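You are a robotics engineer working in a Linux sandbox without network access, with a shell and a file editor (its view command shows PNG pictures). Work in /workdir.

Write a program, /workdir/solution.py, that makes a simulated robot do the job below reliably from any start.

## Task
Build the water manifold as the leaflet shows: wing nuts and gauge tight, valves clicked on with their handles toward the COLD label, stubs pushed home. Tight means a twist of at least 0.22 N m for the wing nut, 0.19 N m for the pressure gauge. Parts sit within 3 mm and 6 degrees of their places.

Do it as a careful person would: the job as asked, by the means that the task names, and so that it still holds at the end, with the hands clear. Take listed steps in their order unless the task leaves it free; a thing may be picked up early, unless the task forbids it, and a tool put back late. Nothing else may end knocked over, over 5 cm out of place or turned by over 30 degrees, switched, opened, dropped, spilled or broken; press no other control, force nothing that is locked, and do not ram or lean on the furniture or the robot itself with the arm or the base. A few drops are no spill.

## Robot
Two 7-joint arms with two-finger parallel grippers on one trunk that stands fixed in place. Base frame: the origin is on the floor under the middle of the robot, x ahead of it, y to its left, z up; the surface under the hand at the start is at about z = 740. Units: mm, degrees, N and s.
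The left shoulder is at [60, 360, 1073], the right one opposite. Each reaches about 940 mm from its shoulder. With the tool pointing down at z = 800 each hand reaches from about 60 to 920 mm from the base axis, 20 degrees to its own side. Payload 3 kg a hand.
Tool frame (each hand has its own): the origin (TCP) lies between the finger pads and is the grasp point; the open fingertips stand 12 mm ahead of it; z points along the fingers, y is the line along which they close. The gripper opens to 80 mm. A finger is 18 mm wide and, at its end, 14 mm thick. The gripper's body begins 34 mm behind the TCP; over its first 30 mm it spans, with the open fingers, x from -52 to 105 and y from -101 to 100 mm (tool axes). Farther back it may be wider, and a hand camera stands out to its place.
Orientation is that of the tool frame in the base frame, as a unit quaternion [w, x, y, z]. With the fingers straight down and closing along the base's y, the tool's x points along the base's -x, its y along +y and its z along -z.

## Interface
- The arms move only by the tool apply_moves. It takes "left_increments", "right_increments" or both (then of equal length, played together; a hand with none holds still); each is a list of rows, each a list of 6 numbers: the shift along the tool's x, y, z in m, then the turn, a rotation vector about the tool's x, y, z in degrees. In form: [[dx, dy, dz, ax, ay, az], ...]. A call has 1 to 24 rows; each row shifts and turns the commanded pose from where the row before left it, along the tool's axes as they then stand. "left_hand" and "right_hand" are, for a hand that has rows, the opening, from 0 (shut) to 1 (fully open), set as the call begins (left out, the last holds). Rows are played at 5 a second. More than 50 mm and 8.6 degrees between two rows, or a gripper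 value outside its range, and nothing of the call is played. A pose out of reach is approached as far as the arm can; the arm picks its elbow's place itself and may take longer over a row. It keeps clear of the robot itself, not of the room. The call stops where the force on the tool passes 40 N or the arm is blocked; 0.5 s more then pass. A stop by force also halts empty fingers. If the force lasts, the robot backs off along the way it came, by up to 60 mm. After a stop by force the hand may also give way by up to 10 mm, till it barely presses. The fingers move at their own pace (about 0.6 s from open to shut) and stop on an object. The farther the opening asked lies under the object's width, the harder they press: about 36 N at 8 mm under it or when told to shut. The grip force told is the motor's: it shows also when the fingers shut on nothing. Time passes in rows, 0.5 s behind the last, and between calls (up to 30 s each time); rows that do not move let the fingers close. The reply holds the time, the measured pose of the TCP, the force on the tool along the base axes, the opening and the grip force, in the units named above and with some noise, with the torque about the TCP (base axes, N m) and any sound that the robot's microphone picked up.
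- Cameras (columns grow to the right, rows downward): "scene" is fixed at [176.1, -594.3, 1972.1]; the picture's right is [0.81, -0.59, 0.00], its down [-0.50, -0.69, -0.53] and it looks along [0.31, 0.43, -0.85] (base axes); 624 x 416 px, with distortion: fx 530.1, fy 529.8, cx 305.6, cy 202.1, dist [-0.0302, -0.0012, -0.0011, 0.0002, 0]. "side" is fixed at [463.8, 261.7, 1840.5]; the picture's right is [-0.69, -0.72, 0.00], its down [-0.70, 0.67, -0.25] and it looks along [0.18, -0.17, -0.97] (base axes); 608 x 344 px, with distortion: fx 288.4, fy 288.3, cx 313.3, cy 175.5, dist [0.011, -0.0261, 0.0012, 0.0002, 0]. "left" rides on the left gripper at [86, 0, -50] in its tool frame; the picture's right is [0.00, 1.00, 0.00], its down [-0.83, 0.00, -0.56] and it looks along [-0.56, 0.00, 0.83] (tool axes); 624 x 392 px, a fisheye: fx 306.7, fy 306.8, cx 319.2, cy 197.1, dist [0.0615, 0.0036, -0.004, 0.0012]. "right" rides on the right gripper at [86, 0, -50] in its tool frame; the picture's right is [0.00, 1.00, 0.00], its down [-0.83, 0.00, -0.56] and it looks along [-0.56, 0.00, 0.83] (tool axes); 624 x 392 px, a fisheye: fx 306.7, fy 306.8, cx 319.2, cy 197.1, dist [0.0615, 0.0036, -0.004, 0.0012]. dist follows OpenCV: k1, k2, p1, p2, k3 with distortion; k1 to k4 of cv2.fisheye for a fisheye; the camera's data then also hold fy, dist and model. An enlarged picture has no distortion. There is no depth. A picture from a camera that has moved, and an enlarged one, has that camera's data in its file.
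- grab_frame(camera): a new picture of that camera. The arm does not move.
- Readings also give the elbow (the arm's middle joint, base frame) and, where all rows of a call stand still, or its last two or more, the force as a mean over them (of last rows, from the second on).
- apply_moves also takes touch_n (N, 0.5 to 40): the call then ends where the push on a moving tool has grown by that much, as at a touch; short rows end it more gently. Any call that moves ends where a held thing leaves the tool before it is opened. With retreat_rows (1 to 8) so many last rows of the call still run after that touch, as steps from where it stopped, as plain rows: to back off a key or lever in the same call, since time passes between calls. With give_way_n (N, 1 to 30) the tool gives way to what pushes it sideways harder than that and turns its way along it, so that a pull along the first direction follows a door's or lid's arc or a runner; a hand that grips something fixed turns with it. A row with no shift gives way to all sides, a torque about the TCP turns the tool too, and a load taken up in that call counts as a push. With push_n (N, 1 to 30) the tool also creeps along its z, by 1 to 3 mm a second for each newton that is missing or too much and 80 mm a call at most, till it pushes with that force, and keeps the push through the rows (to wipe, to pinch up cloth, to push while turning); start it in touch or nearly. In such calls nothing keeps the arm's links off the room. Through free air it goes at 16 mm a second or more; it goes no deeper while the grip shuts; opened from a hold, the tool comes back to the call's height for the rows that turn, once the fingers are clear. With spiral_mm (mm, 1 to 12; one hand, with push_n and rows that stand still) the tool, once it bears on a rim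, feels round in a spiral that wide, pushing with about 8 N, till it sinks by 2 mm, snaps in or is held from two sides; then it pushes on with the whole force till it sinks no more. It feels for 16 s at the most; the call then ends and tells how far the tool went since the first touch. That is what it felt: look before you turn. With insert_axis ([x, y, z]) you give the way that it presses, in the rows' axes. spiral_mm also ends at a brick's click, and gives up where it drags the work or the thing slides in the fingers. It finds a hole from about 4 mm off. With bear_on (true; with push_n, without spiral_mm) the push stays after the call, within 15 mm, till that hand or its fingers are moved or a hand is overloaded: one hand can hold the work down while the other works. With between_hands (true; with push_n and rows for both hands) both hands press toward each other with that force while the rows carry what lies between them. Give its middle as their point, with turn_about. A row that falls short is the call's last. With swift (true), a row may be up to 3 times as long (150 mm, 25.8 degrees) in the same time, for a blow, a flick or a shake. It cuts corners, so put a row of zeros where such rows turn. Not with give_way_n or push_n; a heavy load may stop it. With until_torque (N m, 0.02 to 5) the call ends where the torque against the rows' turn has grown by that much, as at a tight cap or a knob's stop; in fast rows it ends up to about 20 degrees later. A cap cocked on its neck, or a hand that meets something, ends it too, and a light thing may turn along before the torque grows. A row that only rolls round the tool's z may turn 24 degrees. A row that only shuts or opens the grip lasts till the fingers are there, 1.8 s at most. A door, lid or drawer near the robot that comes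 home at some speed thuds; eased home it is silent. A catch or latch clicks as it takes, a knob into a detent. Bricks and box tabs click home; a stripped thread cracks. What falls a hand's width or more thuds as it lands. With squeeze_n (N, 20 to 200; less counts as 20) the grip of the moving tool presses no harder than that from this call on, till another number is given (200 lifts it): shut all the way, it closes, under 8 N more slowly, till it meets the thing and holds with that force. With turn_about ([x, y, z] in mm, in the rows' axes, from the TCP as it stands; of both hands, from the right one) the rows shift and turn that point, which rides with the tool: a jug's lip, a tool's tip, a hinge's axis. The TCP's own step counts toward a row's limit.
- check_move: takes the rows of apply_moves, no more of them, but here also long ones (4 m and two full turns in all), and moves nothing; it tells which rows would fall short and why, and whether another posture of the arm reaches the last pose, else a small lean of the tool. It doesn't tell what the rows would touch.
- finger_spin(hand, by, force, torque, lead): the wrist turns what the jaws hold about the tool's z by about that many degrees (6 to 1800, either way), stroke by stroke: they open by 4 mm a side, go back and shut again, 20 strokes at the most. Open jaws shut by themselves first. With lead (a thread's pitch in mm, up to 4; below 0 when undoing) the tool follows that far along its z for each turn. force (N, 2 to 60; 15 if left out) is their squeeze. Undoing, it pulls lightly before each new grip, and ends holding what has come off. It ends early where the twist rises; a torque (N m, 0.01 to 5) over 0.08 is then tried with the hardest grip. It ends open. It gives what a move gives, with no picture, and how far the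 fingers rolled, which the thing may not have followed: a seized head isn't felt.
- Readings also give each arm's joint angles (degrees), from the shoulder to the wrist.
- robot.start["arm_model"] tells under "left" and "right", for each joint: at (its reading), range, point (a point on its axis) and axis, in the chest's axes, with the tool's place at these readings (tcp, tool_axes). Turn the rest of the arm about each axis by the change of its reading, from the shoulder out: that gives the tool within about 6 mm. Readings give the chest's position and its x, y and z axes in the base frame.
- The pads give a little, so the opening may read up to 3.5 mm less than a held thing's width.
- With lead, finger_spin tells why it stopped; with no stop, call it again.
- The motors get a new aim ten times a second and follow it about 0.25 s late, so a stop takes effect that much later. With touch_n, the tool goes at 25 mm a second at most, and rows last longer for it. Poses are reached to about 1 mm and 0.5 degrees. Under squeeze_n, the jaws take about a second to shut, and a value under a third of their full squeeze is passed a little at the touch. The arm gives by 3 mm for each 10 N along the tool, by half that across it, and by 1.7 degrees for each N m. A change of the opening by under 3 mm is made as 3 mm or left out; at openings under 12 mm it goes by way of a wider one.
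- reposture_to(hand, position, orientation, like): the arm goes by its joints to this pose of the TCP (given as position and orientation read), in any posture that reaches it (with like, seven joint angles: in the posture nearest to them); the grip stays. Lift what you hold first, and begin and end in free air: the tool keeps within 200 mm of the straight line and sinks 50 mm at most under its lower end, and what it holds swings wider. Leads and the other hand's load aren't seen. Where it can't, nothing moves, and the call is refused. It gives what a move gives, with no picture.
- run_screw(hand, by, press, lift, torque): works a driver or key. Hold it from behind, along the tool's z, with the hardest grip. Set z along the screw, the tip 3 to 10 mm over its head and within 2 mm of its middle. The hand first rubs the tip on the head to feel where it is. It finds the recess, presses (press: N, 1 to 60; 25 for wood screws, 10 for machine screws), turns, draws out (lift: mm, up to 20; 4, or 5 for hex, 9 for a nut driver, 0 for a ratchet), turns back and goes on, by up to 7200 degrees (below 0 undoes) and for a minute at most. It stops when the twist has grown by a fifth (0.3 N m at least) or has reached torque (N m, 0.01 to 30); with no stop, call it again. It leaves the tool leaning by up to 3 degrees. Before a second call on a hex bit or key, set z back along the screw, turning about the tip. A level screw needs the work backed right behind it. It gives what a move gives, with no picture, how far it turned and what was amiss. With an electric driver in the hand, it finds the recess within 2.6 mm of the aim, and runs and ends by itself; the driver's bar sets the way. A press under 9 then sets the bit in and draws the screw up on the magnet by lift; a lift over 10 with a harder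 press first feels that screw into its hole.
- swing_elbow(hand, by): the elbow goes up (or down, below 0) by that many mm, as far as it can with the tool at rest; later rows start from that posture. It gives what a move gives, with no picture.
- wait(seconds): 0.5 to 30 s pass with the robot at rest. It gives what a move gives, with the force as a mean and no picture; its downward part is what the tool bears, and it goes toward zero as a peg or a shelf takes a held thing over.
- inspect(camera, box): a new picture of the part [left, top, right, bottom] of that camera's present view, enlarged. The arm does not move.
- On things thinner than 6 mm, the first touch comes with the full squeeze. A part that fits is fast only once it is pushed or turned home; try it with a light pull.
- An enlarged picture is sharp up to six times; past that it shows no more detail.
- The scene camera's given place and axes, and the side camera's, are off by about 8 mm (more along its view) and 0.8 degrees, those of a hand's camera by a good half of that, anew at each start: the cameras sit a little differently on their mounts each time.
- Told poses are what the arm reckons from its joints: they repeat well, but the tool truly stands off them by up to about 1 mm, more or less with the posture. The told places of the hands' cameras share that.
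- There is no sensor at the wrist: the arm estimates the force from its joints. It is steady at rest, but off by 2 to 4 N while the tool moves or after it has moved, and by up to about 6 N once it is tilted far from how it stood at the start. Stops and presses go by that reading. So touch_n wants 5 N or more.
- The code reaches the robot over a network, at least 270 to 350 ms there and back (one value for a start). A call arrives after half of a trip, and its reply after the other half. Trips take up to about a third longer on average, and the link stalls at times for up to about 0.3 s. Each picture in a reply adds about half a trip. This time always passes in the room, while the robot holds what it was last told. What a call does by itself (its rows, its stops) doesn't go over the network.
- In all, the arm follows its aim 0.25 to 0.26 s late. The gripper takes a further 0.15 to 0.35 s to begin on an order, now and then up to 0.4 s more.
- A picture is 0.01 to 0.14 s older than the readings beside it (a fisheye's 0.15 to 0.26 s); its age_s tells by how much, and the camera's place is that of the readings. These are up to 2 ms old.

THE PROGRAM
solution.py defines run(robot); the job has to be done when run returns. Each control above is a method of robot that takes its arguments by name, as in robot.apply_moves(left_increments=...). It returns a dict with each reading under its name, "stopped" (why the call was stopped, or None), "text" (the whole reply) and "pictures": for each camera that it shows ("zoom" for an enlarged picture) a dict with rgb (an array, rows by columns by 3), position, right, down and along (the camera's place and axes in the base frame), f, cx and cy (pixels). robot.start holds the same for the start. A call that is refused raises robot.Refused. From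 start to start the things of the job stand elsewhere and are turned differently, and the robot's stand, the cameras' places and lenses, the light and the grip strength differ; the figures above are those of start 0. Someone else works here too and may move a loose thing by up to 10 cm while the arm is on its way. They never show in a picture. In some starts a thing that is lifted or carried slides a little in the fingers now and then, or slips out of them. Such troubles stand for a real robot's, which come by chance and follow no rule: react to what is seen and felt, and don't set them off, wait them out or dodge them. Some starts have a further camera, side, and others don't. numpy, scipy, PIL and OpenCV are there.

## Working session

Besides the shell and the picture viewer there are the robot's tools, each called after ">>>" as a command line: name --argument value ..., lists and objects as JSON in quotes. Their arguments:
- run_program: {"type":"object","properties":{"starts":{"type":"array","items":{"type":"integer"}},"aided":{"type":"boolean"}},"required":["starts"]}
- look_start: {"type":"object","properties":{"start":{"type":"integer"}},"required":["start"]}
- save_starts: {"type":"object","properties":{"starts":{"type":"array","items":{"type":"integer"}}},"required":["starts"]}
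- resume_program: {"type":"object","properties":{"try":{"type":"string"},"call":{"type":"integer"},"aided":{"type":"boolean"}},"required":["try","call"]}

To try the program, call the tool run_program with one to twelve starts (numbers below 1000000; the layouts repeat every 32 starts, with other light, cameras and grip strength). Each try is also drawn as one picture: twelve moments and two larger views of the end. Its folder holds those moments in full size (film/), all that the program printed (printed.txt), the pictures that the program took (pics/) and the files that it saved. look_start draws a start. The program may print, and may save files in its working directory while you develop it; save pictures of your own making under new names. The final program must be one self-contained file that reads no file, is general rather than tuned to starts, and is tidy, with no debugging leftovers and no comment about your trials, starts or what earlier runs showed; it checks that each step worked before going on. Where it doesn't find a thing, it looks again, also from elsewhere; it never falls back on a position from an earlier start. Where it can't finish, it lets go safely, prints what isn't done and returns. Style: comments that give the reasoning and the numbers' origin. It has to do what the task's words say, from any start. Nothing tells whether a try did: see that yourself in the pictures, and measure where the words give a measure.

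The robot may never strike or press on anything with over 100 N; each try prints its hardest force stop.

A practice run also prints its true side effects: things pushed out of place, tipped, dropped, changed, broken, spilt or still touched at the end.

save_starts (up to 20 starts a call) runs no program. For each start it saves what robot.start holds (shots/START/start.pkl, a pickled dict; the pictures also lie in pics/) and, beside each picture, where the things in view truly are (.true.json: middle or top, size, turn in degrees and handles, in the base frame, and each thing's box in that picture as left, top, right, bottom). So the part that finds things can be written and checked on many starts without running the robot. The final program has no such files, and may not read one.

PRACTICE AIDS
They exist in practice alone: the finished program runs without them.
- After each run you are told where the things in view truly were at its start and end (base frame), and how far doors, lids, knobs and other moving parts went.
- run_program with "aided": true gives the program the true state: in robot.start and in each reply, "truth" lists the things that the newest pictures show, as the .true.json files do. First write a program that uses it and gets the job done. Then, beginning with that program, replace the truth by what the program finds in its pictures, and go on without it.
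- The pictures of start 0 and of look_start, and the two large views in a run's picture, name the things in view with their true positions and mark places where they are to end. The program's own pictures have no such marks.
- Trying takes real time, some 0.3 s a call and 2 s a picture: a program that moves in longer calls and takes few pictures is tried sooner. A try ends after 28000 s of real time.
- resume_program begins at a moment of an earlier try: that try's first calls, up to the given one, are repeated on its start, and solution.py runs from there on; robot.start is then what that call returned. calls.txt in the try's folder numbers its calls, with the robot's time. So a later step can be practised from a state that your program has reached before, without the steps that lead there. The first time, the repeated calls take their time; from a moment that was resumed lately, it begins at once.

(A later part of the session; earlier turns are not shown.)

```bash
cd /workdir && cat src/a_geo.py src/b_shape.py src/c_parts.py
```

```text
import contextlib
import functools
import itertools

import cv2
import numpy as np
from scipy.ndimage import grey_dilation
from scipy.spatial import ConvexHull, cKDTree
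from scipy.spatial.transform import Rotation as Rot


# ---------------------------------------------------------------------------------------------
# Poses: 4 x 4 matrices in mm, singly or in stacks
# ---------------------------------------------------------------------------------------------

def pose(R=np.eye(3), p=(0, 0, 0)):
    R, p = np.asarray(R, float), np.asarray(p, float)
    T = np.zeros(np.broadcast_shapes(R.shape[:-2], p.shape[:-1]) + (4, 4))
    T[..., :3, :3], T[..., :3, 3], T[..., 3, 3] = R, p, 1
    return T


def shift(x=0, y=0, z=0):
    return pose(p=np.stack(np.broadcast_arrays(x, y, z), -1))


def turn(axis, degrees):
    vector = np.multiply.outer(np.radians(degrees), np.eye(3)['xyz'.index(axis)])
    return pose(Rot.from_rotvec(vector).as_matrix())


def inv(T):
    R = np.swapaxes(T[..., :3, :3], -1, -2)
    return pose(R, -(R @ T[..., :3, 3:])[..., 0])


def apply(T, points):
    points = np.asarray(points, float)
    if points.ndim == 1:
        return T[..., :3, :3] @ points + T[..., :3, 3]
    return points @ np.swapaxes(T[..., :3, :3], -1, -2) + T[..., None, :3, 3]


def nudge(T, step):
    """T shifted by step[:3] and turned about its own origin by the rotation vector step[3:]."""
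    step = np.asarray(step, float)
    return pose(Rot.from_rotvec(step[..., 3:]).as_matrix() @ T[..., :3, :3],
                T[..., :3, 3] + step[..., :3])


def offset(A, B):
    """The step with which nudge takes A to B."""
    R = B[..., :3, :3] @ np.swapaxes(A[..., :3, :3], -1, -2)
    return np.concatenate([B[..., :3, 3] - A[..., :3, 3], Rot.from_matrix(R).as_rotvec()], -1)


def dot(a, b):
    return np.einsum('...i,...i', a, b)


def norm(v):
    return np.sqrt(dot(v, v))


def unit(v):
    return v / np.maximum(norm(v), 1e-12)[..., None]


def angle(a, b):
    return np.degrees(np.arccos(np.clip(dot(unit(a), unit(b)), -1, 1)))


def heading(v):
    return np.degrees(np.arctan2(v[..., 1], v[..., 0]))


def wrap(degrees):
    return (degrees + 180) % 360 - 180


def ramp(value, low, high):
    return np.clip((value - low) / (high - low), 0, 1)


UP = np.array([0., 0, 1])
DOWN = turn('y', 180)       # the tool pointing down, its camera toward the robot


# ---------------------------------------------------------------------------------------------
# Shapes: every thing is a set of convex pieces, each in one colour
# ---------------------------------------------------------------------------------------------

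WOOD, BRASS, RED, BLUE, BLACK, GREY, SEAM, UNSURE = range(8)


def box(x, y, z):
    """Corners of a box; a single number stands for a half width."""
    return np.array(list(itertools.product(*[(-s, s) if np.isscalar(s) else s for s in (x, y, z)])),
                    float)


def lathe(*profile, sides=32):
    """Corners of a round or many-sided piece about z, from (radius, height) pairs."""
    a = np.arange(sides) * 2 * np.pi / sides
    return np.vstack([np.c_[r * np.cos(a), r * np.sin(a), np.full(sides, z)] for r, z in profile])


def prism(axis, span, *outline):
    """Corners of an outline drawn out along one axis."""
    return np.vstack([np.insert(np.array(outline, float), 'xyz'.index(axis), s, 1) for s in span])


class Shape:
    """Points along the edges and on the skin of a set of (corners, colour) pieces."""

    def __init__(self, pieces, spacing):
        self.pieces = pieces
        self.hulls = [ConvexHull(corners) for corners, _ in pieces]
        planes = [np.unique(hull.equations.round(6), axis=0) for hull in self.hulls]
        self.first = np.cumsum([0] + [len(p) for p in planes[:-1]])
        self.planes = np.vstack(planes)
        self.corners = np.vstack([corners for corners, _ in pieces])
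        self.middle = (self.corners.min(0) + self.corners.max(0)) / 2
        self.radius = norm(self.corners - self.middle).max()
        self.spacing = spacing
        edges, skin = [], []
        for hull, (_, colour) in zip(self.hulls, pieces):
            edges += self._edges(hull, colour)
            skin += self._skin(hull, colour)
        edges, skin = np.vstack(edges), np.vstack(skin)
        edges = edges[self.distance(edges[:, :3]) > -0.15]
        skin = skin[self.distance(skin[:, :3] + 0.05 * skin[:, 3:6]) > 0]
        self.edge, self.tangent, self.side_a, self.side_b, rest = np.split(edges, [3, 6, 9, 12], 1)
        self.length, self.edge_colour = rest[:, 0], rest[:, 1].astype(int)
        self.sharp = angle(self.side_a, self.side_b) > 25
        skin = skin[np.random.default_rng(0).permutation(len(skin))]
        self.skin, self.normal, self.colour = skin[:, :3], skin[:, 3:6], skin[:, 6].astype(int)

    def _edges(self, hull, colour):
        rows, normals = [], hull.equations[:, :3]
        for i, neighbours in enumerate(hull.neighbors):
            for k, j in enumerate(neighbours):
                if j > i and normals[i] @ normals[j] < 0.9999:
                    a, b = hull.points[np.delete(hull.simplices[i], k)]
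                    n = int(np.ceil(norm(b - a) / self.spacing))
                    rest = np.r_[unit(b - a), normals[i], normals[j], norm(b - a) / n, colour]
                    along = (np.arange(n)[:, None] + 0.5) / n
                    rows.append(np.c_[a + along * (b - a), np.tile(rest, (n, 1))])
        return rows

    def _skin(self, hull, colour):
        rng = np.random.default_rng(0)
        a, b, c = hull.points[hull.simplices].transpose(1, 0, 2)
        area = np.cumsum(norm(np.cross(b - a, c - a))) / 2
        marks = np.arange(0.5, max(1, area[-1] / self.spacing ** 2)) * self.spacing ** 2
        face = np.minimum(np.searchsorted(area, marks), len(area) - 1)
        w = rng.dirichlet([1, 1, 1], len(face))
        points = w[:, :1] * a[face] + w[:, 1:2] * b[face] + w[:, 2:] * c[face]
        return [np.c_[points, hull.equations[face, :3], np.full(len(face), colour)]]

    def distance(self, points):
        """Roughly how far points lie outside the shape; below 0 inside."""
        heights = points @ self.planes[:, :3].T + self.planes[:, 3]
        return np.maximum.reduceat(heights, self.first, 1).min(1)

    def hides(self, points, eye, swell=-0.2):
        """Which lines from the points to the eye pass through a piece."""
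        heights = points @ self.planes[:, :3].T + self.planes[:, 3] - swell
        rates = (eye - points) @ self.planes[:, :3].T
        crossing = -heights / np.where(np.abs(rates) < 1e-9, 1e-9, rates)
        enter = np.maximum.reduceat(np.where(rates < 0, crossing, 0), self.first, 1)
        leave = np.minimum.reduceat(np.where(rates >= 0, crossing, 1), self.first, 1)
        return (np.maximum(enter, 0) < np.minimum(leave, 1)).any(1)

    def outline(self, eye):
        """The edge points that face an eye, and which of them lie on a piece's rim."""
        a = ((eye - self.edge) * self.side_a).sum(1) > 0
        b = ((eye - self.edge) * self.side_b).sum(1) > 0
        facing = np.flatnonzero((a != b) | (a & b & self.sharp))
        return facing, (a != b)[facing]
# ---------------------------------------------------------------------------------------------
# The parts, as measured in close pictures (mm). Each stands upright on z = 0 of its own frame.
# ---------------------------------------------------------------------------------------------

# On the board, x points to the inlets and y to the HOT label.
LANE, STUD, CRADLE_FLOOR, STUD_TOP = 42, 122, 24, 71
BAR, PORT_TOP = 28, 42                  # a manifold's square body and the top of its ports
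PORTS = {BLUE: (-75, -25, 25), RED: (-50, 50)}
GAUGE_PORT = 79


def mouth(radius, z, outward):
    """The rim of a hole, as a wafer that only lends its edge to the fit."""
    return lathe((radius, z), (radius, z + 0.25 * outward)), UNSURE


def board_shape():
    pieces = [(box(170, 85, (0, 18)), WOOD),
              (box(24.7, (-81, -67.3), (18, 18.3)), BLUE), (box(24.7, (67.3, 81), (18, 18.3)), RED)]
    wall = prism('x', (102, 138), (14.6, 24), (14.6, 32), (17.5, 36), (21, 36), (21, 24))
    stop = prism('y', (-14, 14), (140.3, 24), (140.3, 25.7), (143, 29), (147, 29), (147, 24))
    for end in ([1, 1, 1], [-1, 1, 1]):
        pieces.append((box((102, 147), 70, (18, CRADLE_FLOOR)) * end, BLACK))
        pieces.append(((lathe((4, 24), (4, 70), (3, STUD_TOP)) + [STUD, 0, 0]) * end, UNSURE))
        pieces += [((corners + [0, y, 0]) * end, BLACK)
                   for y in (LANE, -LANE) for corners in (wall, wall * [1, -1, 1], stop)]
    return Shape(pieces, 5)


def manifold_shape(colour):
    """The inlet is at the +x end."""
    section = [(y * a, 14 + z * b) for a, b in ((14, 12.7), (12.7, 14)) for y in (1, -1) for z in (1, -1)]
    lengthwise = shift(z=14) @ turn('y', 90)
    port = lambda x, r: (lathe((r, 27), (r, PORT_TOP - 1.4), (r - 1.4, PORT_TOP)) + [x, 0, 0], BRASS)
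    return Shape([(box((98.7, 140), 14.1, (0, BAR)), colour), (box((-140, -94.7), 14.1, (0, BAR)), colour),
                  (prism('x', (-94.7, 98.7), *section), GREY), (box((-94.7, 98.7), 14.1, (9, 19)), colour),
                  (apply(lengthwise, lathe((9.5, 140), (9.5, 149.5), sides=6)), BRASS),
                  (apply(lengthwise, lathe((7.5, 149.5), (7.5, 163), (6.5, 164))), BRASS)]
                 + [port(x, 6.2) for x in PORTS[colour]] + [port(GAUGE_PORT, 6)] * (colour == BLUE), 3.5)


def strap_shape():
    """Its length lies along y; the legs are bevelled to slip over the manifolds."""
    leg = prism('x', (-12, 12), (56.7, 11), (61, 11), (61, 0), (60, 0), (56.7, 4))
    return Shape([(box(12, 61, (11, 16)), GREY), (leg, GREY), (leg * [1, -1, 1], GREY),
                  mouth(4.8, 16, 1)], 2.5)


def stub_shape(colour):
    return Shape([(lathe((6.5, 0), (7.8, 1.5), (7.8, 88.5), (6.5, 90)), colour),
                  mouth(5.5, 90, 1), mouth(5.5, 0, -1)], 2.5)


def valve_shape(colour):
    """The narrow bore is below, the wide one above, and the handle on the -y side."""
    stem = apply(shift(z=26) @ turn('x', 90), lathe((3.3, 10), (3.3, 18), sides=16))
    belly = lathe((11, 13), (12.4, 20), (12.7, 26), (12.4, 31), (11.5, 40))
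    return Shape([(lathe((11.5, 0), (11.5, 20)), BRASS), (belly, BRASS), (lathe((12, 30), (12, 56)), BRASS),
                  (stem, BRASS), (box(3.8, (-23.8, -18), (12.7, 39.3)), colour),
                  mouth(6.5, 0, -1), mouth(8.2, 56, 1)], 2)


def nut_shape():
    wing = prism('y', (-2, 2), (7.5, 2), (12, 2), (21.8, 12.5), (21.8, 22), (13, 22), (7.5, 11))
    return Shape([(lathe((8.9, 0), (8.9, 11)), GREY), (wing, GREY), (wing * [-1, 1, 1], GREY),
                  mouth(4.3, 11, 1), mouth(4.8, 0, -1)], 1.5)


def gauge_shape():
    return Shape([(lathe((10.5, 0), (10.5, 13)), BRASS), (lathe((10, 13), (10, 30)), BRASS),
                  (lathe((22, 30), (25, 33), (25, 51), (24, 52)), BLACK),
                  (lathe((23.4, 52), (23.4, 52.3)), GREY), mouth(7, 0, -1)], 2.5)


def peg_board_shape(x, y, *pegs):
    return Shape([(box(x, y, (0, 9.7)), WOOD)]
                 + [(lathe((5, 9.7), (5, 20), sides=16) + [*at, 0], WOOD) for at in pegs], 3)


def rack_shape():
    return Shape([(box(112, 25, (0, 33)), WOOD)], 4)


def leaflet_shape():
    """A tent card whose face leans back by 20 degrees."""
    return Shape([(prism('y', (-214, 214), (-100, 0), (12, 310), (-94, 0)), GREY),
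                  (prism('y', (-214, 214), (-94, 0), (12, 310), (96, 0)), UNSURE)], 10)
```

```bash
cd /workdir && cat src/d_vision.py src/e_things.py
```

```text
# ---------------------------------------------------------------------------------------------
# Seeing: a coarse search by colour, then a fit of the shape's edges to the pictures
# ---------------------------------------------------------------------------------------------

# The hand camera's nominal place in the tool frame.
CAMERA = pose(np.transpose([[0, 1, 0], [-0.827, 0, -0.5622], [-0.5622, 0, 0.827]]), [86.3, 0, -51])


def tints(rgb):
    """Red over green, green over blue and brightness, as logarithms: light only adds to them."""
    logs = np.log(cv2.GaussianBlur(rgb.astype(np.float32), (0, 0), 0.8) + 8)
    return logs[..., 0] - logs[..., 1], logs[..., 1] - logs[..., 2], logs.mean(2)


def sample(image, uv):
    uv = uv.astype(np.float32)
    return cv2.remap(image, uv[..., 0], uv[..., 1], cv2.INTER_LINEAR)


class View:
    """One enlarged picture of a hand camera; these have no distortion."""

    def __init__(self, picture, arm):
        self.arm = arm
        self.told = pose(np.transpose([picture['right'], picture['down'], picture['along']]),
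                         picture['position'])
        self.f, self.centre = picture['f'], np.array([picture['cx'], picture['cy']])
        self.slack = np.zeros(3)        # how far the arm truly stood off its told pose
        self.rgb = picture['rgb']
        smooth = cv2.GaussianBlur(self.rgb.astype(np.float32), (0, 0), 0.9)
        self.slopes = [cv2.Sobel(smooth, -1, *d) / 8 for d in ((1, 0), (0, 1))]
        self.opening = arm.opening
        self.cover_fingers()
        self.maps = self._classify()

    def cover_fingers(self):
        self.free = np.zeros(self.rgb.shape[:2], np.float32)
        self.free[3:-3, 3:-3] = 1
        for corners in finger_corners(self.opening):
            self.paint(self.free, apply(self.tool, corners), 0, int(1.5 + self.f / 60))

    @property
    def camera(self):
        return shift(*self.slack) @ self.told @ self.arm.mount

    @property
    def tool(self):
        return shift(*self.slack) @ self.told @ inv(CAMERA)

    def _classify(self):
        """How much each pixel looks like each colour. The bench's wood is the reference, which
        takes out the camera's cast and exposure; the ramps lie midway between the colours."""
        red, yellow, light = tints(self.rgb)
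        if self.arm.wood is None:
            self.arm.wood = np.median(red[self.free > 0]), np.median(yellow[self.free > 0])
        red, yellow = red - self.arm.wood[0], yellow - self.arm.wood[1]
        woody = (np.abs(red) < 0.07) & (np.abs(yellow) < 0.12) & (light > 4.2)
        light = light - (np.median(light[woody]) if woody.sum() > 2000 else 5.05)
        maps = np.zeros((8,) + light.shape, np.float32)
        maps[RED] = ramp(red, 0.3, 0.55)
        maps[BLUE] = ramp(-yellow, 0.33, 0.5) * ramp(-red, 0.1, 0.25)
        maps[BRASS] = ramp(yellow + 0.55 * np.maximum(light, -1.1), 0.15, 0.4) * (1 - maps[RED])
        plain = 1 - maps[[RED, BLUE, BRASS]].max(0)
        maps[BLACK] = ramp(-light - 0.7 * np.maximum(yellow, -0.2), 0.55, 0.85) * plain
        maps[BLACK] *= 1 - ramp(yellow + 0.5 * light, -0.35, -0.15)
        # Wood grows more colourful in the shade, so there a smaller lack of colour means grey.
        maps[GREY] = ramp(-red - yellow - 0.22 * np.clip(light, -0.8, 0), 0.1, 0.2) * plain * (1 - maps[BLACK])
        maps[WOOD] = plain * (1 - maps[BLACK]) * (1 - maps[GREY])
        # Wood on wood shows only by a seam of shadow.
        steep = np.hypot(*[np.abs(s).mean(2) for s in self.slopes])
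        pure = cv2.erode(plain * (1 - maps[GREY]), np.ones((5, 5)))
        maps[SEAM] = cv2.GaussianBlur(cv2.dilate(ramp(steep, 3, 10) * pure, np.ones((3, 3))), (0, 0), 1)
        return maps

    def project(self, points):
        local = apply(inv(self.camera), points)
        depth = np.maximum(local[..., 2], 1)
        return self.f * local[..., :2] / depth[..., None] + self.centre, depth

    def paint(self, image, corners, value, grow=0):
        uv = np.clip(self.project(corners)[0], -9000, 9000).round().astype(np.int32)
        rim = cv2.convexHull(uv)
        cv2.fillConvexPoly(image, rim, value)
        if grow:
            cv2.polylines(image, [rim], True, value, 2 * grow + 1)

    def shows(self, point, radius=0):
        uv, depth = self.project(point)
        margin = radius * self.f / depth
        return depth > 30 and (uv > -margin).all() and (uv < self.rgb.shape[1::-1] + margin).all()


def sight_fingers(views):
    """A first measure of where a camera sits, good to 1 mm: the two black patches that stay put
    in like views from several places are the open fingertips."""
    view = views[0]
    dark = np.uint8(np.median([v.maps[BLACK] for v in views], 0) > 0.5)
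    dark = cv2.morphologyEx(dark, cv2.MORPH_OPEN, np.ones((9, 9)))
    _, _, sizes, middles = cv2.connectedComponentsWithStats(dark)
    middles = middles[1 + np.argsort(-sizes[1:, cv2.CC_STAT_AREA])[:2]]
    rays = np.c_[(middles[np.argsort(middles[:, 0])] - view.centre) / view.f, np.ones(len(middles))]
    tips = apply(inv(CAMERA), [[-1.6, -46, 2.3], [-1.6, 46, 2.3]])
    if len(rays) == 2:
        place = tips.mean(0) - rays.mean(0) * norm(tips[1] - tips[0]) / norm(rays[1] - rays[0])
        if norm(place) < 25:
            view.arm.mount = shift(*place)
    for view in views:
        view.cover_fingers()


def in_sight(points, thing, view, others):
    """Which points of a thing are in the picture, hidden by no finger, no other thing and not by itself."""
    eye = view.camera[:3, 3]
    spread = lambda t: np.degrees(np.arcsin(min(1, t.shape.radius / norm(t.middle - eye))))
    seen = sample(view.free, view.project(points)[0][None])[0] > 0.99
    for other in dict.fromkeys([thing, *others]):
        if angle(other.middle - eye, thing.middle - eye) < spread(other) + spread(thing):
            into, swell = inv(other.T), -0.2 if other is thing else 0.3
            seen[seen] = ~other.shape.hides(apply(into, points[seen]), apply(into, eye), swell)
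    return seen


class EdgeSearch:
    """The edges of the picture that lie across a thing's outline, within reach mm of it.
    J tells how the outline moves in the picture as the thing shifts, and turns about the pivot."""

    def __init__(self, thing, view, others, reach, pivot):
        shape, camera = thing.shape, view.camera
        seen, rim = shape.outline(apply(inv(thing.T), camera[:3, 3]))
        points = apply(thing.T, shape.edge[seen])
        uv, depth = view.project(points)
        keep = in_sight(points, thing, view, others) if len(seen) else np.zeros(0, bool)
        self.count = keep.sum()
        if not self.count:
            return
        seen, rim, points, uv, depth = seen[keep], rim[keep], points[keep], uv[keep], depth[keep]
        R = thing.T[:3, :3]
        along = view.project(points + shape.tangent[seen] @ R.T)[0] - uv
        across = unit(along)[:, ::-1] * [1, -1]
        outward = view.project(points + (shape.side_a + shape.side_b)[seen] @ R.T)[0] - uv
        across *= np.where((outward * across).sum(1) < 0, -1, 1)[:, None]
        self.scale = view.f / np.median(depth)
        # Each sample counts by the length of edge that it stands for.
        self.weight = np.minimum(norm(along) * shape.length[seen] / 4, 1.5)
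        self.points = points
        # The shift of an edge in the picture for a shift of its point in the room.
        self.rate = np.c_[across * view.f, -((uv - view.centre) * across).sum(1)] / depth[:, None]
        self.rate = self.rate @ camera[:3, :3].T

        self.span = int(max(reach * self.scale, 3)) + 2
        steps = np.arange(-self.span, self.span + 1)
        line = uv[:, None] + steps[:, None] * across[:, None]
        gx, gy = (sample(s, line) for s in view.slopes)
        nx, ny = across.T[:, :, None, None]
        steep = norm(gx * nx + gy * ny)
        left, mid, right = steep[:, :-2], steep[:, 1:-1], steep[:, 2:]
        strength = np.maximum(mid - norm(gx * ny - gy * nx)[:, 1:-1] - 1, 0)
        strength *= (mid >= left) & (mid > right) & (sample(view.free, line)[:, 1:-1] > 0.99)
        where = steps[1:-1] + 0.5 * (left - right) / np.minimum(left - 2 * mid + right, -1e-6)
        merit = strength / (strength + 4)
        # On a rim the true edge has the piece's own colour inside and another outside.
        # A search that reaches far would meet too many other edges, so it takes only these.
        colours, doubt = shape.edge_colour[seen], 0.45 * (reach < 9)
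        belief = np.full_like(merit, float(reach < 9))
        for colour in set(colours[rim]) - {WOOD, UNSURE}:
            rows = rim & (colours == colour)
            out = 2 * across[rows, None]
            inner, outer = (sample(view.maps[colour], line[rows, 1:-1] + s) for s in (-out, out))
            belief[rows] = doubt + (1 - doubt) * ramp(inner - outer, 0, 0.5)
        merit *= belief
        best = np.argsort(-merit, 1)[:, :5]
        self.where, self.merit, strength = (np.take_along_axis(a, best, 1) for a in (where, merit, strength))
        self.strong = strength / (strength + 1.5)
        self.J = np.c_[self.rate, np.cross(points - pivot, self.rate)]

    def match(self, moved, width):
        """For each sample, once moved by so many pixels: its edge, and how much to trust it."""
        trust = self.merit / (1 + ((self.where - moved[..., None]) / width) ** 2) ** 2
        best = trust.argmax(-1)
        return self.where[np.arange(self.count), best], trust.max(-1) * self.weight

    def support(self):
        """How much of the outline lies on an edge, and how much outline there is."""
        near = np.exp(-(self.where / (0.9 + 0.25 * self.scale)) ** 2)
        return ((self.strong * near).max(1) * self.weight).sum(), self.weight.sum()


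def searches_for(thing, views, others, reach):
    parts = [thing, *thing.riders]
    found = [(view, EdgeSearch(part, view, [*parts, *others], reach, thing.middle))
             for part in parts for view in views if view.shows(part.middle, part.shape.radius)]
    return [(view, s) for view, s in found if s.count]


def snap(thing, views, others, reach):
    """Moves the thing to the best of many short fits. One alone may catch on a parallel edge."""
    searches = [s for _, s in searches_for(thing, views, others, reach)]
    # The starts are spread so that the outline moves by about half the reach in each of them.
    motion = np.vstack([s.J / s.scale for s in searches] + [np.zeros((1, 6))])
    narrowness = np.diag(thing.give ** -2) + motion.T @ motion / len(motion) / (reach / 3) ** 2
    steps = np.random.default_rng(0).normal(size=(40, 6)) @ np.linalg.inv(np.linalg.cholesky(narrowness))
    steps *= np.linspace(0, 1.2, 40)[:, None]
    for narrowing in (0.3, 0.3, 0.2, 0.2, 0.12, 0.12, 0.06):
        H, g = np.tile(np.diag(thing.give ** -2), (len(steps), 1, 1)), np.zeros_like(steps)
        score = -((steps / thing.give) ** 2).sum(1) / 2
        for s in searches:
            width = max(narrowing * reach * s.scale, 1.5)
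            target, trust = s.match(steps @ s.J.T, width)
            weighted = s.J.T * trust[:, None] / max(1.5, width / 2) ** 2
            H += weighted @ s.J
            g += (weighted @ target[..., None])[..., 0]
            score += trust.sum(1)
        steps = np.linalg.solve(H, g[..., None])[..., 0]
    thing.budge(steps[score.argmax()])


def fit(things, views, others=(), reaches=(2, 1), slack=0.5, calibrate=False):
    """Moves the things till their outlines lie on the edges in all views (Gauss-Newton).

    A thing's give says how far it may leave its pose. Each view may be off by slack mm, the arm's
    own error; with calibrate, the cameras' mounts are found as well."""
    arms = list(dict.fromkeys(view.arm for view in views)) if calibrate else []
    slacks, mounts = 6 * len(things), 6 * len(things) + 3 * len(views)
    prior = np.concatenate([thing.give for thing in things] + [np.full(3 * len(views), slack)]
                           + [[1, 1, 1, 0.01, 0.01, 0.01]] * len(arms)) ** -2.0
    drift = np.zeros(len(prior))
    drift[slacks:mounts] = np.ravel([view.slack for view in views])
    for reach in reaches:
        terms = []
        for i, thing in enumerate(things):
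            for view, s in searches_for(thing, views, [*things, *others], reach):
                index = [6 * i + np.arange(6), slacks + 3 * views.index(view) + np.arange(3)]
                J = [s.J, -s.rate]
                if calibrate:
                    index.append(mounts + 6 * arms.index(view.arm) + np.arange(6))
                    lever = np.cross(s.points - view.camera[:3, 3], s.rate)
                    J += [-s.rate @ view.told[:3, :3], -lever @ view.told[:3, :3]]
                terms.append((s, np.concatenate(index), np.hstack(J)))
        step = np.zeros(len(prior))
        for narrowing in (0.6, 0.6, 0.45, 0.45, 0.3, 0.3):
            H, g = np.diag(prior), -prior * drift
            for s, index, J in terms:
                width = max(narrowing * reach * s.scale, 1.3)
                target, trust = s.match(J @ step[index], width)
                # Neighbouring samples share their errors, so each counts as 1.5 px uncertain.
                weighted = J.T * trust / max(1.5, width / 2) ** 2
                H[np.ix_(index, index)] += weighted @ J
                g[index] += weighted @ target
            step = np.linalg.solve(H, g)
        drift += step
        for i, thing in enumerate(things):
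            thing.budge(step[6 * i:6 * i + 6])
        for j, view in enumerate(views):
            view.slack = view.slack + step[slacks + 3 * j:slacks + 3 * j + 3]
        for k, arm in enumerate(arms):
            arm.mount = nudge(arm.mount, step[mounts + 6 * k:mounts + 6 * k + 6])


def edge_score(thing, views, others=()):
    """The share of the thing's visible outline that lies on edges in the pictures."""
    hit, length = sum((s.support() for _, s in searches_for(thing, views, others, 0.5)), np.array([0, 10]))
    return hit / length


# ---------------------------------------------------------------------------------------------
# Kinds of things: how they can lie, and where the fingers can pinch them
# ---------------------------------------------------------------------------------------------

TABLE = 740
ROUND = range(0, 360, 15)
PLAY = 10       # the fingers open this much wider than what they take


class Pinch:
    """A point between two faces that lie width apart along the y of frame. A round one can be
    pinched from any side about the frame's z. The cost says how little it is liked. aligns: whether
    fingers that come askew turn the thing into line as they shut."""

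    def __init__(self, frame, width, cost=0, sides=(0, 180), play=PLAY, aligns=False):
        self.frame, self.width, self.cost, self.sides = frame, width, cost, sides
        self.opening, self.aligns = width + play, aligns


class Kind:
    """rests: how it lies on a level top; leans: how else it is found, propped on something;
    lifts: how far above the bench; tips: how else it may be set down, to roll into a rest by itself.
    twins: the turns about its z after which it looks the same; doubles: the moves after which it
    nearly does."""

    def __init__(self, name, shape, count=1, rests=(np.eye(4),), pinches=(), leans=(), lifts=(0,),
                 twins=(0,), doubles=(), tips=()):
        self.name, self.shape, self.count, self.pinches, self.lifts = name, shape, count, pinches, lifts
        self.twins, self.doubles = turn('z', twins), doubles
        self.round = twins is ROUND
        self.rests, self.leans, self.tips = ([self.grounded(R @ shift(*-shape.middle), 0) for R in turns]
                                             for turns in (rests, leans, tips))
        self.puts = self.rests + self.tips

    def grounded(self, T, level):
        return shift(z=level - apply(T, self.shape.corners)[..., 2].min(-1)) @ T

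    def righting(self, T):
        """The number of the rest that is nearest to T, and the rotation vector that leads to it."""
        ups = np.array([(T @ self.twins)[:, :3, :3] @ rest[2, :3] for rest in self.rests])
        rest, twin = np.unravel_index(ups[..., 2].argmax(), ups.shape[:2])
        return rest, unit(np.cross(ups[rest, twin], UP)) * np.radians(angle(ups[rest, twin], UP))


def manifold_kind(name, colour):
    bar = [Pinch(shift(x, 0, 14) @ turn('x', roll), BAR, abs(x) / 40)
           for x in (0, -25, 25, -50, 50) for roll in (0, 90)]
    ports = [Pinch(shift(x, 0, 35) @ turn('z', 90), 12.4, 2 + abs(x) / 40) for x in PORTS[colour]]
    return Kind(name, manifold_shape(colour), 1, turn('x', [0, 90, -90]), bar + ports,
                doubles=[turn('z', 180)])


def valve_kind(name, colour):
    # Lying, it rolls till the handle touches, 107 degrees from the top, unless something stops it.
    lying = lambda roll, pitch=2: turn('y', pitch) @ turn('x', roll) @ turn('y', 90) @ turn('z', -90)
    body = [Pinch(shift(z=z), 24, cost, ROUND, aligns=True)
            for z, cost in ((3, 1), (8, 1), (28, 0.5), (48, 0), (52, 0.3), (55, 0.7))]
    ends = Pinch(shift(z=28) @ turn('x', 90), 56, 1.5)
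    leans = [lying(roll) for roll in (165, 70, 10)] + [lying(roll, pitch) for roll in (120, 80) for pitch in (14, -14)]
    return Kind(name, valve_shape(colour), len(PORTS[colour]), [np.eye(4), lying(107), lying(-107)],
                body + [ends], leans, (0, 10), tips=[lying(roll * side) for roll in (25, 45, 65, 85, 125, 145) for side in (1, -1)],
                doubles=[shift(z=56) @ turn('y', 180), *turn('z', [45, -45, 110, -110, 180])])


def stub_kind(name, colour):
    return Kind(name, stub_shape(colour), len(PORTS[colour]), turn('y', [0, 90]),
                [Pinch(shift(z=z), 15.6, cost, ROUND) for z, cost in ((8, 0), (45, 1), (82, 0))],
                lifts=(0, 8), twins=ROUND)


BOARD = Kind('board', board_shape())
MANIFOLD = {BLUE: manifold_kind('cold manifold', BLUE), RED: manifold_kind('hot manifold', RED)}
VALVE = {BLUE: valve_kind('blue valve', BLUE), RED: valve_kind('red valve', RED)}
STUB = {BLUE: stub_kind('blue stub', BLUE), RED: stub_kind('red stub', RED)}
STRAP = Kind('strap', strap_shape(), 2, turn('y', [0, 90, 180]),
             [Pinch(shift(0, y, 13.5) @ turn('z', 90), 24, abs(y) / 40, aligns=True)
              for y in (0, -20, 20, -40, 40)], twins=(0, 180))
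# The nut is pinched across its hub, from wing tip to wing tip, or with one finger between the wings.
NUT = Kind('wing nut', nut_shape(), 2, turn('x', [0, 90, 122, 180]),
           [Pinch(shift(z=8), 17.8), Pinch(shift(z=17) @ turn('z', 90), 43.6, 0.5),
            Pinch(shift(z=7) @ turn('x', 90), 14, 2, play=28, aligns=True)], twins=(0, 180))
GAUGE = Kind('gauge', gauge_shape(), 1, turn('y', [0, 180, 66]),
             [Pinch(shift(z=43), 50, 0, ROUND), Pinch(shift(z=7), 21, 1, ROUND),
              Pinch(shift(z=18), 20, 1, ROUND)], turn('y', [155, 90, 20]), (0, 10), ROUND,
             tips=turn('y', [90]))
LEAFLET = Kind('leaflet', leaflet_shape())
RACK = Kind('rack', rack_shape())
PEG_BOARD = Kind('peg board', peg_board_shape(110, 50, (-80, 26), (0, 26), (80, 26), (-40, -26), (40, -26)))
STAND = Kind('gauge stand', peg_board_shape(30, 30, (0, 0)), twins=(0, 90, 180, 270))

# How far a thing may be from where it is believed to be: mm along, and radians about, the base axes.
LOOSE = np.array([10, 10, 6, 0.4, 0.4, 0.4])
FLAT = np.array([10, 10, 0.3, 0.002, 0.002, 0.3])


class Thing:
    def __init__(self, kind, T, give=LOOSE):
        self.kind, self.shape, self.T, self.give = kind, kind.shape, T, give
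        self.riders = []        # the things fitted to it, which move with it
        self.places = []        # where it has been set down

    @property
    def middle(self):
        return apply(self.T, self.shape.middle)

    def put(self, T):
        move = T @ inv(self.T)
        for rider in self.riders:
            rider.T = move @ rider.T
        self.T = T

    def budge(self, step):
        self.put(nudge(self.T @ shift(*self.shape.middle), step) @ shift(*-self.shape.middle))

    def copy(self, T, give):
        twin = Thing(self.kind, self.T, give)
        twin.riders = [Thing(rider.kind, rider.T) for rider in self.riders]
        twin.put(T)
        return twin
```

```bash
cd /workdir && cat src/f_search.py
```

```text
# ---------------------------------------------------------------------------------------------
# Finding things whose place is not known
# ---------------------------------------------------------------------------------------------

CELL, LAYER, LAYERS = 5, 8, 13
# The quality of a fit: a true one mostly lies above GOOD, and seldom below FAIR; a false one below POOR.
GOOD, FAIR, POOR = 0.42, 0.3, 0.19
# The same for the edges alone, where a picture shows too little of a thing to judge its colours.
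SHARP, BLUNT = 0.5, 0.35


class Evidence:
    """A grid over the bench that holds, for each colour, the share of views that see it there.
    On a real surface all views agree. What the known things account for is left out."""

    x, y = np.arange(250, 1200, CELL), np.arange(-750, 750, CELL)

    def __init__(self, views, known):
        self.share = np.zeros((SEAM + 1, LAYERS, len(self.x), len(self.y)), np.float32)
        weights = np.full(self.share.shape[1:], 0.02, np.float32)
        for view in views:
            maps = view.maps[:SEAM + 1].copy()
            for thing in known:
                if view.shows(thing.middle, thing.shape.radius):
                    for corners, colour in thing.shape.pieces:
                        # Something may lie on a thing, but the leaflet is printed in all colours.
                        for c in range(SEAM + 1) if thing.kind is LEAFLET else {colour, WOOD, SEAM} - {UNSURE}:
                            view.paint(maps[c], apply(thing.T, corners), int(c == WOOD), 3)
            blur = CELL / 3 * view.f / (view.camera[2, 3] - TABLE)
            maps = [cv2.GaussianBlur(m, (0, 0), blur) for m in maps]
            for k in range(LAYERS):
                points = np.stack(np.broadcast_arrays(self.x[:, None], self.y, TABLE + LAYER * k), -1)
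                uv, _ = view.project(points)
                weight = sample(view.free, uv) * unit(view.camera[:3, 3] - points)[..., 2] ** 2
                weights[k] += weight
                for c, m in enumerate(maps):
                    self.share[c, k] += weight * sample(m, uv)
        self.share /= weights

    def sweep(self, kind, bench):
        """For each place on the bench where the colours bear a kind of thing out, the likeliest
        place first, a few clearly different poses."""
        pad = int(kind.shape.radius / CELL) + 6
        share = np.pad(self.share * bench(self.x[:, None], self.y), ((0, 0), (0, 0), (pad, pad), (pad, pad)))
        nx, ny = self.share.shape[2:]

        def agreement(T, colour, points):
            total = np.zeros((nx, ny), np.float32)
            for i, j, k in (apply(T, points) / [CELL, CELL, LAYER]).round().astype(int) + [pad, pad, 0]:
                total += share[colour, min(k, LAYERS - 1), i:i + nx, j:j + ny]
            return total / len(points)

        step = min(15, np.degrees(1.6 * CELL / kind.shape.radius))
        poses, scores = [], []
        for rest in kind.rests + kind.leans:
            groups, ring = probes(kind.shape, rest)
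            yaws = np.arange(0, 360 / len(kind.twins) if abs(rest[2, 2]) > 0.99 else 360, step)
            # The leaflet stands facing its reader.
            for lift, yaw in itertools.product(kind.lifts, range(-30, 31, 2) if kind is LEAFLET else yaws):
                T = shift(z=lift) @ turn('z', yaw)
                poses.append(T @ rest)
                inside = np.prod([agreement(T, *group) for group in groups], 0) ** (1 / len(groups))
                around = 1 - agreement(T, SEAM, ring) if groups[0][0] == SEAM else agreement(T, WOOD, ring)
                scores.append(inside * around)
        scores, poses = np.array(scores), np.array(poses)
        best = scores.max(0)
        peaks = np.argwhere((best == cv2.dilate(best, np.ones((7, 7)))) & (best > 0.1))
        for i, j in sorted(peaks, key=lambda peak: -best[tuple(peak)]):
            rows, columns = slice(max(i - 2, 0), i + 3), slice(max(j - 2, 0), j + 3)
            near = scores[:, rows, columns]
            a, b = np.unravel_index(near.reshape(len(near), -1).argmax(1), near.shape[1:])
            starts = shift(self.x[rows][a], self.y[columns][b], TABLE) @ poses
            yield distinct(kind, starts, near.max((1, 2)))

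    def bench(self):
        """A test of whether places lie on the bench: the least rectangle round the largest
        stretch of wood. The floor beyond it is grey, like the straps and nuts."""
        wood = cv2.morphologyEx(np.uint8(self.share[WOOD, 0] > 0.7), cv2.MORPH_OPEN, np.ones((9, 9)))
        _, labels, sizes, _ = cv2.connectedComponentsWithStats(wood)
        i, j = np.nonzero(labels == 1 + sizes[1:, cv2.CC_STAT_AREA].argmax())
        middle, size, slant = cv2.minAreaRect(np.float32(np.c_[self.x[i], self.y[j]]))
        into = inv(shift(*middle) @ turn('z', slant))

        def on_bench(x, y, margin=0):
            points = apply(into, np.stack(np.broadcast_arrays(x, y, 0), -1))
            return (np.abs(points[..., :2]) < np.array(size) / 2 - margin).all(-1)
        return on_bench


def probes(shape, rest):
    """For each colour, points at which a resting shape shows it from above; and a ring round the
    shape that must be clear. A thing of bare wood shows only by its edges."""
    sky = rest[2, :3] * 1e4
    points = apply(rest, shape.skin - 1.5 * shape.normal)
    seen = (shape.normal @ rest[2, :3] > -0.1) & ~shape.hides(shape.skin + 0.5 * shape.normal, sky)
    seen &= points[:, 2] < LAYER * LAYERS
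    colours = [c for c in range(BRASS, SEAM) if (seen & (shape.colour == c)).sum() > 8]
    groups = [(c, points[seen & (shape.colour == c)][:60 // len(colours)]) for c in colours]
    if not groups:
        edge = shape.edge[shape.outline(sky)[0]]
        edge = apply(rest, edge[~shape.hides(edge, sky)])
        groups = [(SEAM, edge[::1 + len(edge) // 100])]
    rim = apply(rest, shape.corners)[:, None, :2] + lathe((7 if colours else 15, 0), sides=8)[:, :2]
    hull = ConvexHull(rim.reshape(-1, 2))
    rim = hull.points[np.r_[hull.vertices, hull.vertices[0]]]
    along = np.r_[0, np.cumsum(norm(np.diff(rim, axis=0)))]
    ring = np.transpose([np.interp(np.arange(30) / 30 * along[-1], along, c) for c in rim.T])
    inner = np.vstack([points for _, points in groups])
    gap, nearest = cKDTree(inner[:, :2]).query(ring)
    return groups, np.c_[ring, inner[nearest, 2]][gap < 45]


def distinct(kind, poses, scores):
    """The best few poses; each that is taken counts against those that lie as it does."""
    marks = apply(poses[:, None] @ kind.twins, kind.shape.skin[:30])
    kept, worth = [], scores.copy()
    while len(kept) < 4 and worth.max() > 0.5 * scores.max():
        k = worth.argmax()
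        kept.append(poses[k])
        worth[norm(poses[:, 2, :3] - poses[k, 2, :3]) < 0.1] *= 0.75
        worth[norm(marks - marks[k, 0]).max(2).min(1) < 12] = 0
    return kept


def likeness(thing, views, others=()):
    """The share of the thing's visible skin that has the right colour in the pictures."""
    shape, shares = thing.shape, []
    for colour in set(shape.colour) - {UNSURE}:
        chosen = np.flatnonzero(shape.colour == colour)[:120]
        points, right, total = apply(thing.T, shape.skin[chosen]), 0, 0
        for view in views:
            if view.shows(thing.middle, shape.radius):
                eye, uv = view.camera[:3, 3], view.project(points)[0][None]
                weight = (unit(eye - points) * (shape.normal[chosen] @ thing.T[:3, :3].T)).sum(1)
                weight = np.maximum(weight, 0) * in_sight(points, thing, view, [*thing.riders, *others])
                right, total = right + weight @ sample(view.maps[colour], uv)[0], total + weight.sum()
        # A pose gains nothing by hiding a colour that the pictures do not show.
        shares.append((right + 0.4) / (total + 2))
    return np.prod(shares) ** (1 / len(shares))


def quality(thing, views, others):
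    return edge_score(thing, views, others) * likeness(thing, views, others) ** 0.5


def levelled(thing):
    """The pose of the plain rest that the thing is closest to, if it is close to any."""
    kind, level = thing.kind, Thing(thing.kind, thing.T)
    spin = kind.righting(thing.T)[1]
    level.budge(np.r_[0, 0, 0, spin])
    T = min((kind.grounded(level.T, TABLE + lift) for lift in kind.lifts),
            key=lambda T: abs(T[2, 3] - level.T[2, 3]))
    if np.degrees(norm(spin)) < (12 if kind.round else 40) and level.T[2, 3] - T[2, 3] < 8:
        return T


def gap_to(thing, others, inset=0):
    """How far points on or under the thing's skin are from the nearest of the others."""
    points = apply(thing.T, (thing.shape.skin - inset * thing.shape.normal)[:300])
    return np.min([np.full(len(points), 50)] + [
        other.shape.distance(apply(inv(other.T), points)) for other in others
        if norm(other.middle - thing.middle) < other.shape.radius + thing.shape.radius + 10], 0)


def refined(thing, views, others, reaches):
    for reach in reaches:
        snap(thing, views, others, reach)
    fit([thing], views, others, (1.5,), slack=0.001)
    return quality(thing, views, others), thing


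def best_of(fits, doubted=None, doubt=0):
    return max(fits, key=lambda found: found[0] - doubt * (found[1] is doubted))


def settle(like, starts, views, others):
    """The quality of the best fit from these starting poses, and a copy of the thing at that fit."""
    give = LOOSE if like.kind.pinches else FLAT
    fits = []
    for T in starts:
        fits.append(refined(like.copy(T, give), views, others, (10, 5)))
        if fits[-1][0] > GOOD:
            break
    score, thing = best_of(fits)
    if score < POOR or give is FLAT:
        return score, thing
    score, thing = best_of([(score, thing)] + [refined(like.copy(thing.T @ double, give), views, others, (6, 3))
                                               for double in like.kind.doubles])
    # Height and lean are what pictures from above tell worst, so a plain rest is preferred,
    # the more so with nothing near to lean on, or if the fit has sunk into the bench.
    rests = [T for T in (levelled(thing), levelled(Thing(like.kind, starts[0]))) if T is not None]
    flats = [refined(like.copy(T, FLAT), views, others, (6, 3)) for T in rests]
    sunk = apply(thing.T, thing.shape.corners)[:, 2].min() < TABLE - 3
    doubt = 0.3 if sunk else 0.15 if gap_to(thing, others).min() > 4 else 0.04
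    return best_of([(score, thing)] + flats, thing, doubt)


def candidates(kind, count, places, views, known):
    """Fits of a kind of thing at the places of a sweep, till count of them are good."""
    found = []
    for starts in itertools.islice(places, count + 3):
        others = known + [thing for score, thing in found if score > GOOD]
        found.append(settle(Thing(kind, starts[0]), starts, views, others))
        if sum(score > GOOD for score, _ in found) == count:
            break
    return found


def shifted(thing, views):
    """Poses within 110 mm at which the colours best bear out a thing and its riders."""
    parts, marks = [thing, *thing.riders], []
    for part in parts:
        points = apply(part.T, part.shape.skin + part.shape.normal)
        bare = (part.shape.normal @ part.T[2, :3] > 0.5) & np.isin(part.shape.colour, [RED, BLUE, BLACK, GREY])
        for other in parts:
            bare[bare] = ~other.shape.hides(apply(inv(other.T), points[bare]), other.T[2, :3] * 1e4)
        marks.append(np.c_[points, part.shape.colour][bare][:40])
    marks = np.vstack(marks)
    x, y, yaw = np.reshape(np.meshgrid(range(-110, 111, 7), range(-110, 111, 7), range(-40, 41, 4)), (3, -1))
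    moves = shift(x, y) @ shift(*thing.middle) @ turn('z', yaw) @ shift(*-thing.middle)
    scores = np.zeros(len(moves))
    for colour in set(marks[:, 3]):
        points = apply(moves, marks[marks[:, 3] == colour, :3][::3])
        scores += sum(sample(view.maps[int(colour)], view.project(points)[0]).mean(1) for view in views) ** 0.5
    return distinct(thing.kind, moves @ thing.T, scores)


def rack_under(stubs):
    """The rack is as good as invisible, but the stubs stand along its middle from end to end."""
    a, b = max(itertools.combinations([stub.middle for stub in stubs], 2), key=lambda ends: norm(ends[0] - ends[1]))
    return Thing(RACK, shift(*(a + b)[:2] / 2, TABLE) @ turn('z', heading(a - b)), FLAT)


class Scene:
    """All that is known to be on the bench."""

    # Large and colourful things come first: once known, they no longer pass for the plainer ones.
    ORDER = [[BOARD, *MANIFOLD.values(), LEAFLET], [PEG_BOARD, STAND, *STUB.values()],
             [*VALVE.values(), STRAP, GAUGE], [NUT]]

    def __init__(self):
        self.things, self.bench = [], None
        self.failed = []        # the tool's poses at grips that led to nothing

    def begin(self, views):
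        """From the first views, by which the cameras' mounts are measured too."""
        evidence = Evidence(views, [])
        self.bench = evidence.bench()
        marks = [Thing(kind, starts[0], FLAT) for kind in (BOARD, *MANIFOLD.values())
                 for starts in itertools.islice(evidence.sweep(kind, self.bench), 1)]
        fit(marks, views, reaches=(12, 9, 5, 3), calibrate=True)
        self.search(views)
        rough = self.of(LEAFLET, RACK)
        fit(self.without(*rough), views, rough, (3, 2, 1), calibrate=True)

    def update(self, views):
        """Forgets what is no longer where it was, and looks for it anew."""
        if self.of(BOARD):
            self.follow_board(views)
        for thing in self.loose() + self.of(PEG_BOARD, STAND):
            score, found = settle(thing, [thing.T], views, self.without(thing))
            thing.put(found.T)
            if score < GOOD:
                self.things.remove(thing)
        self.search(views)

    def follow(self, thing, view):
        """Fits a loose thing to a close view, in which it may have rolled away; False if it is not
        seen. A search in one picture is easily misled, so its find has to be good."""
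        others = self.without(thing)
        score, found = settle(thing, [thing.T], [view], others)
        if score < GOOD:
            fits = candidates(thing.kind, 1, Evidence([view], others).sweep(thing.kind, self.bench), [view], others)
            score, found = best_of([(score, found)] + [each for each in fits if each[0] > GOOD])
        if score > FAIR:
            thing.put(found.T)
        return score > FAIR

    def follow_board(self, views, give=FLAT):
        """Fits the board and all that is on it to the views; False if it is not seen."""
        board = self.board
        others = self.without(board, *board.riders)
        level = shift(*board.T[:2, 3], TABLE) @ turn('z', heading(board.T[:3, 0]))
        found = refined(board.copy(level, give), views, others, (6, 3) if give is FLAT else (3,))[1]
        if edge_score(found, views, others) < SHARP and give is FLAT:
            found = best_of([refined(board.copy(T, FLAT), views, others, (10, 5))
                             for T in [found.T, *shifted(board, views)]])[1]
        if edge_score(found, views, others) < BLUNT:
            return False
        board.put(found.T)
        return True

    @property
    def board(self):
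        return self.of(BOARD)[0]

    def loose(self):
        fitted = [rider for thing in self.things for rider in thing.riders]
        return [thing for thing in self.without(*fitted) if thing.kind.pinches]

    def of(self, *kinds):
        return [thing for thing in self.things if thing.kind in kinds]

    def without(self, *things):
        return [thing for thing in self.things if thing not in things]

    def distrust(self, tools):
        """The cost of tool poses like one that has failed; after two failures it is endless."""
        failures = sum(norm((tools - failed)[:, :3] * [30, 30, 30, 1]).max(1) < 12 for failed in self.failed)
        return np.where(failures < 2, 3 * failures, np.inf)

    def missing(self):
        return [kind for kinds in self.ORDER for kind in kinds if len(self.of(kind)) < kind.count]

    def search(self, views):
        """Looks for whatever is missing."""
        for kinds in self.ORDER:
            kinds = [kind for kind in kinds if kind in self.missing()]
            evidence = Evidence(views, self.things) if kinds else None
            found = [found for kind in kinds for found in candidates(
                kind, kind.count - len(self.of(kind)), evidence.sweep(kind, self.bench), views, self.things)]
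            for score, thing in sorted(found, key=lambda found: -found[0]):
                # The leaflet's print spoils its score, but nothing else is like it.
                believed = score > POOR or thing.kind is LEAFLET
                apart = (gap_to(thing, self.without(*self.of(RACK)), 2) < 0).mean() < 0.2
                if believed and apart and thing.kind in self.missing():
                    self.things.append(thing)
        racked = [stub for stub in self.of(*STUB.values()) if 45 < stub.middle[2] - TABLE < 62]
        if len(racked) == 5:
            self.things = self.without(*self.of(RACK)) + [rack_under(racked)]
```

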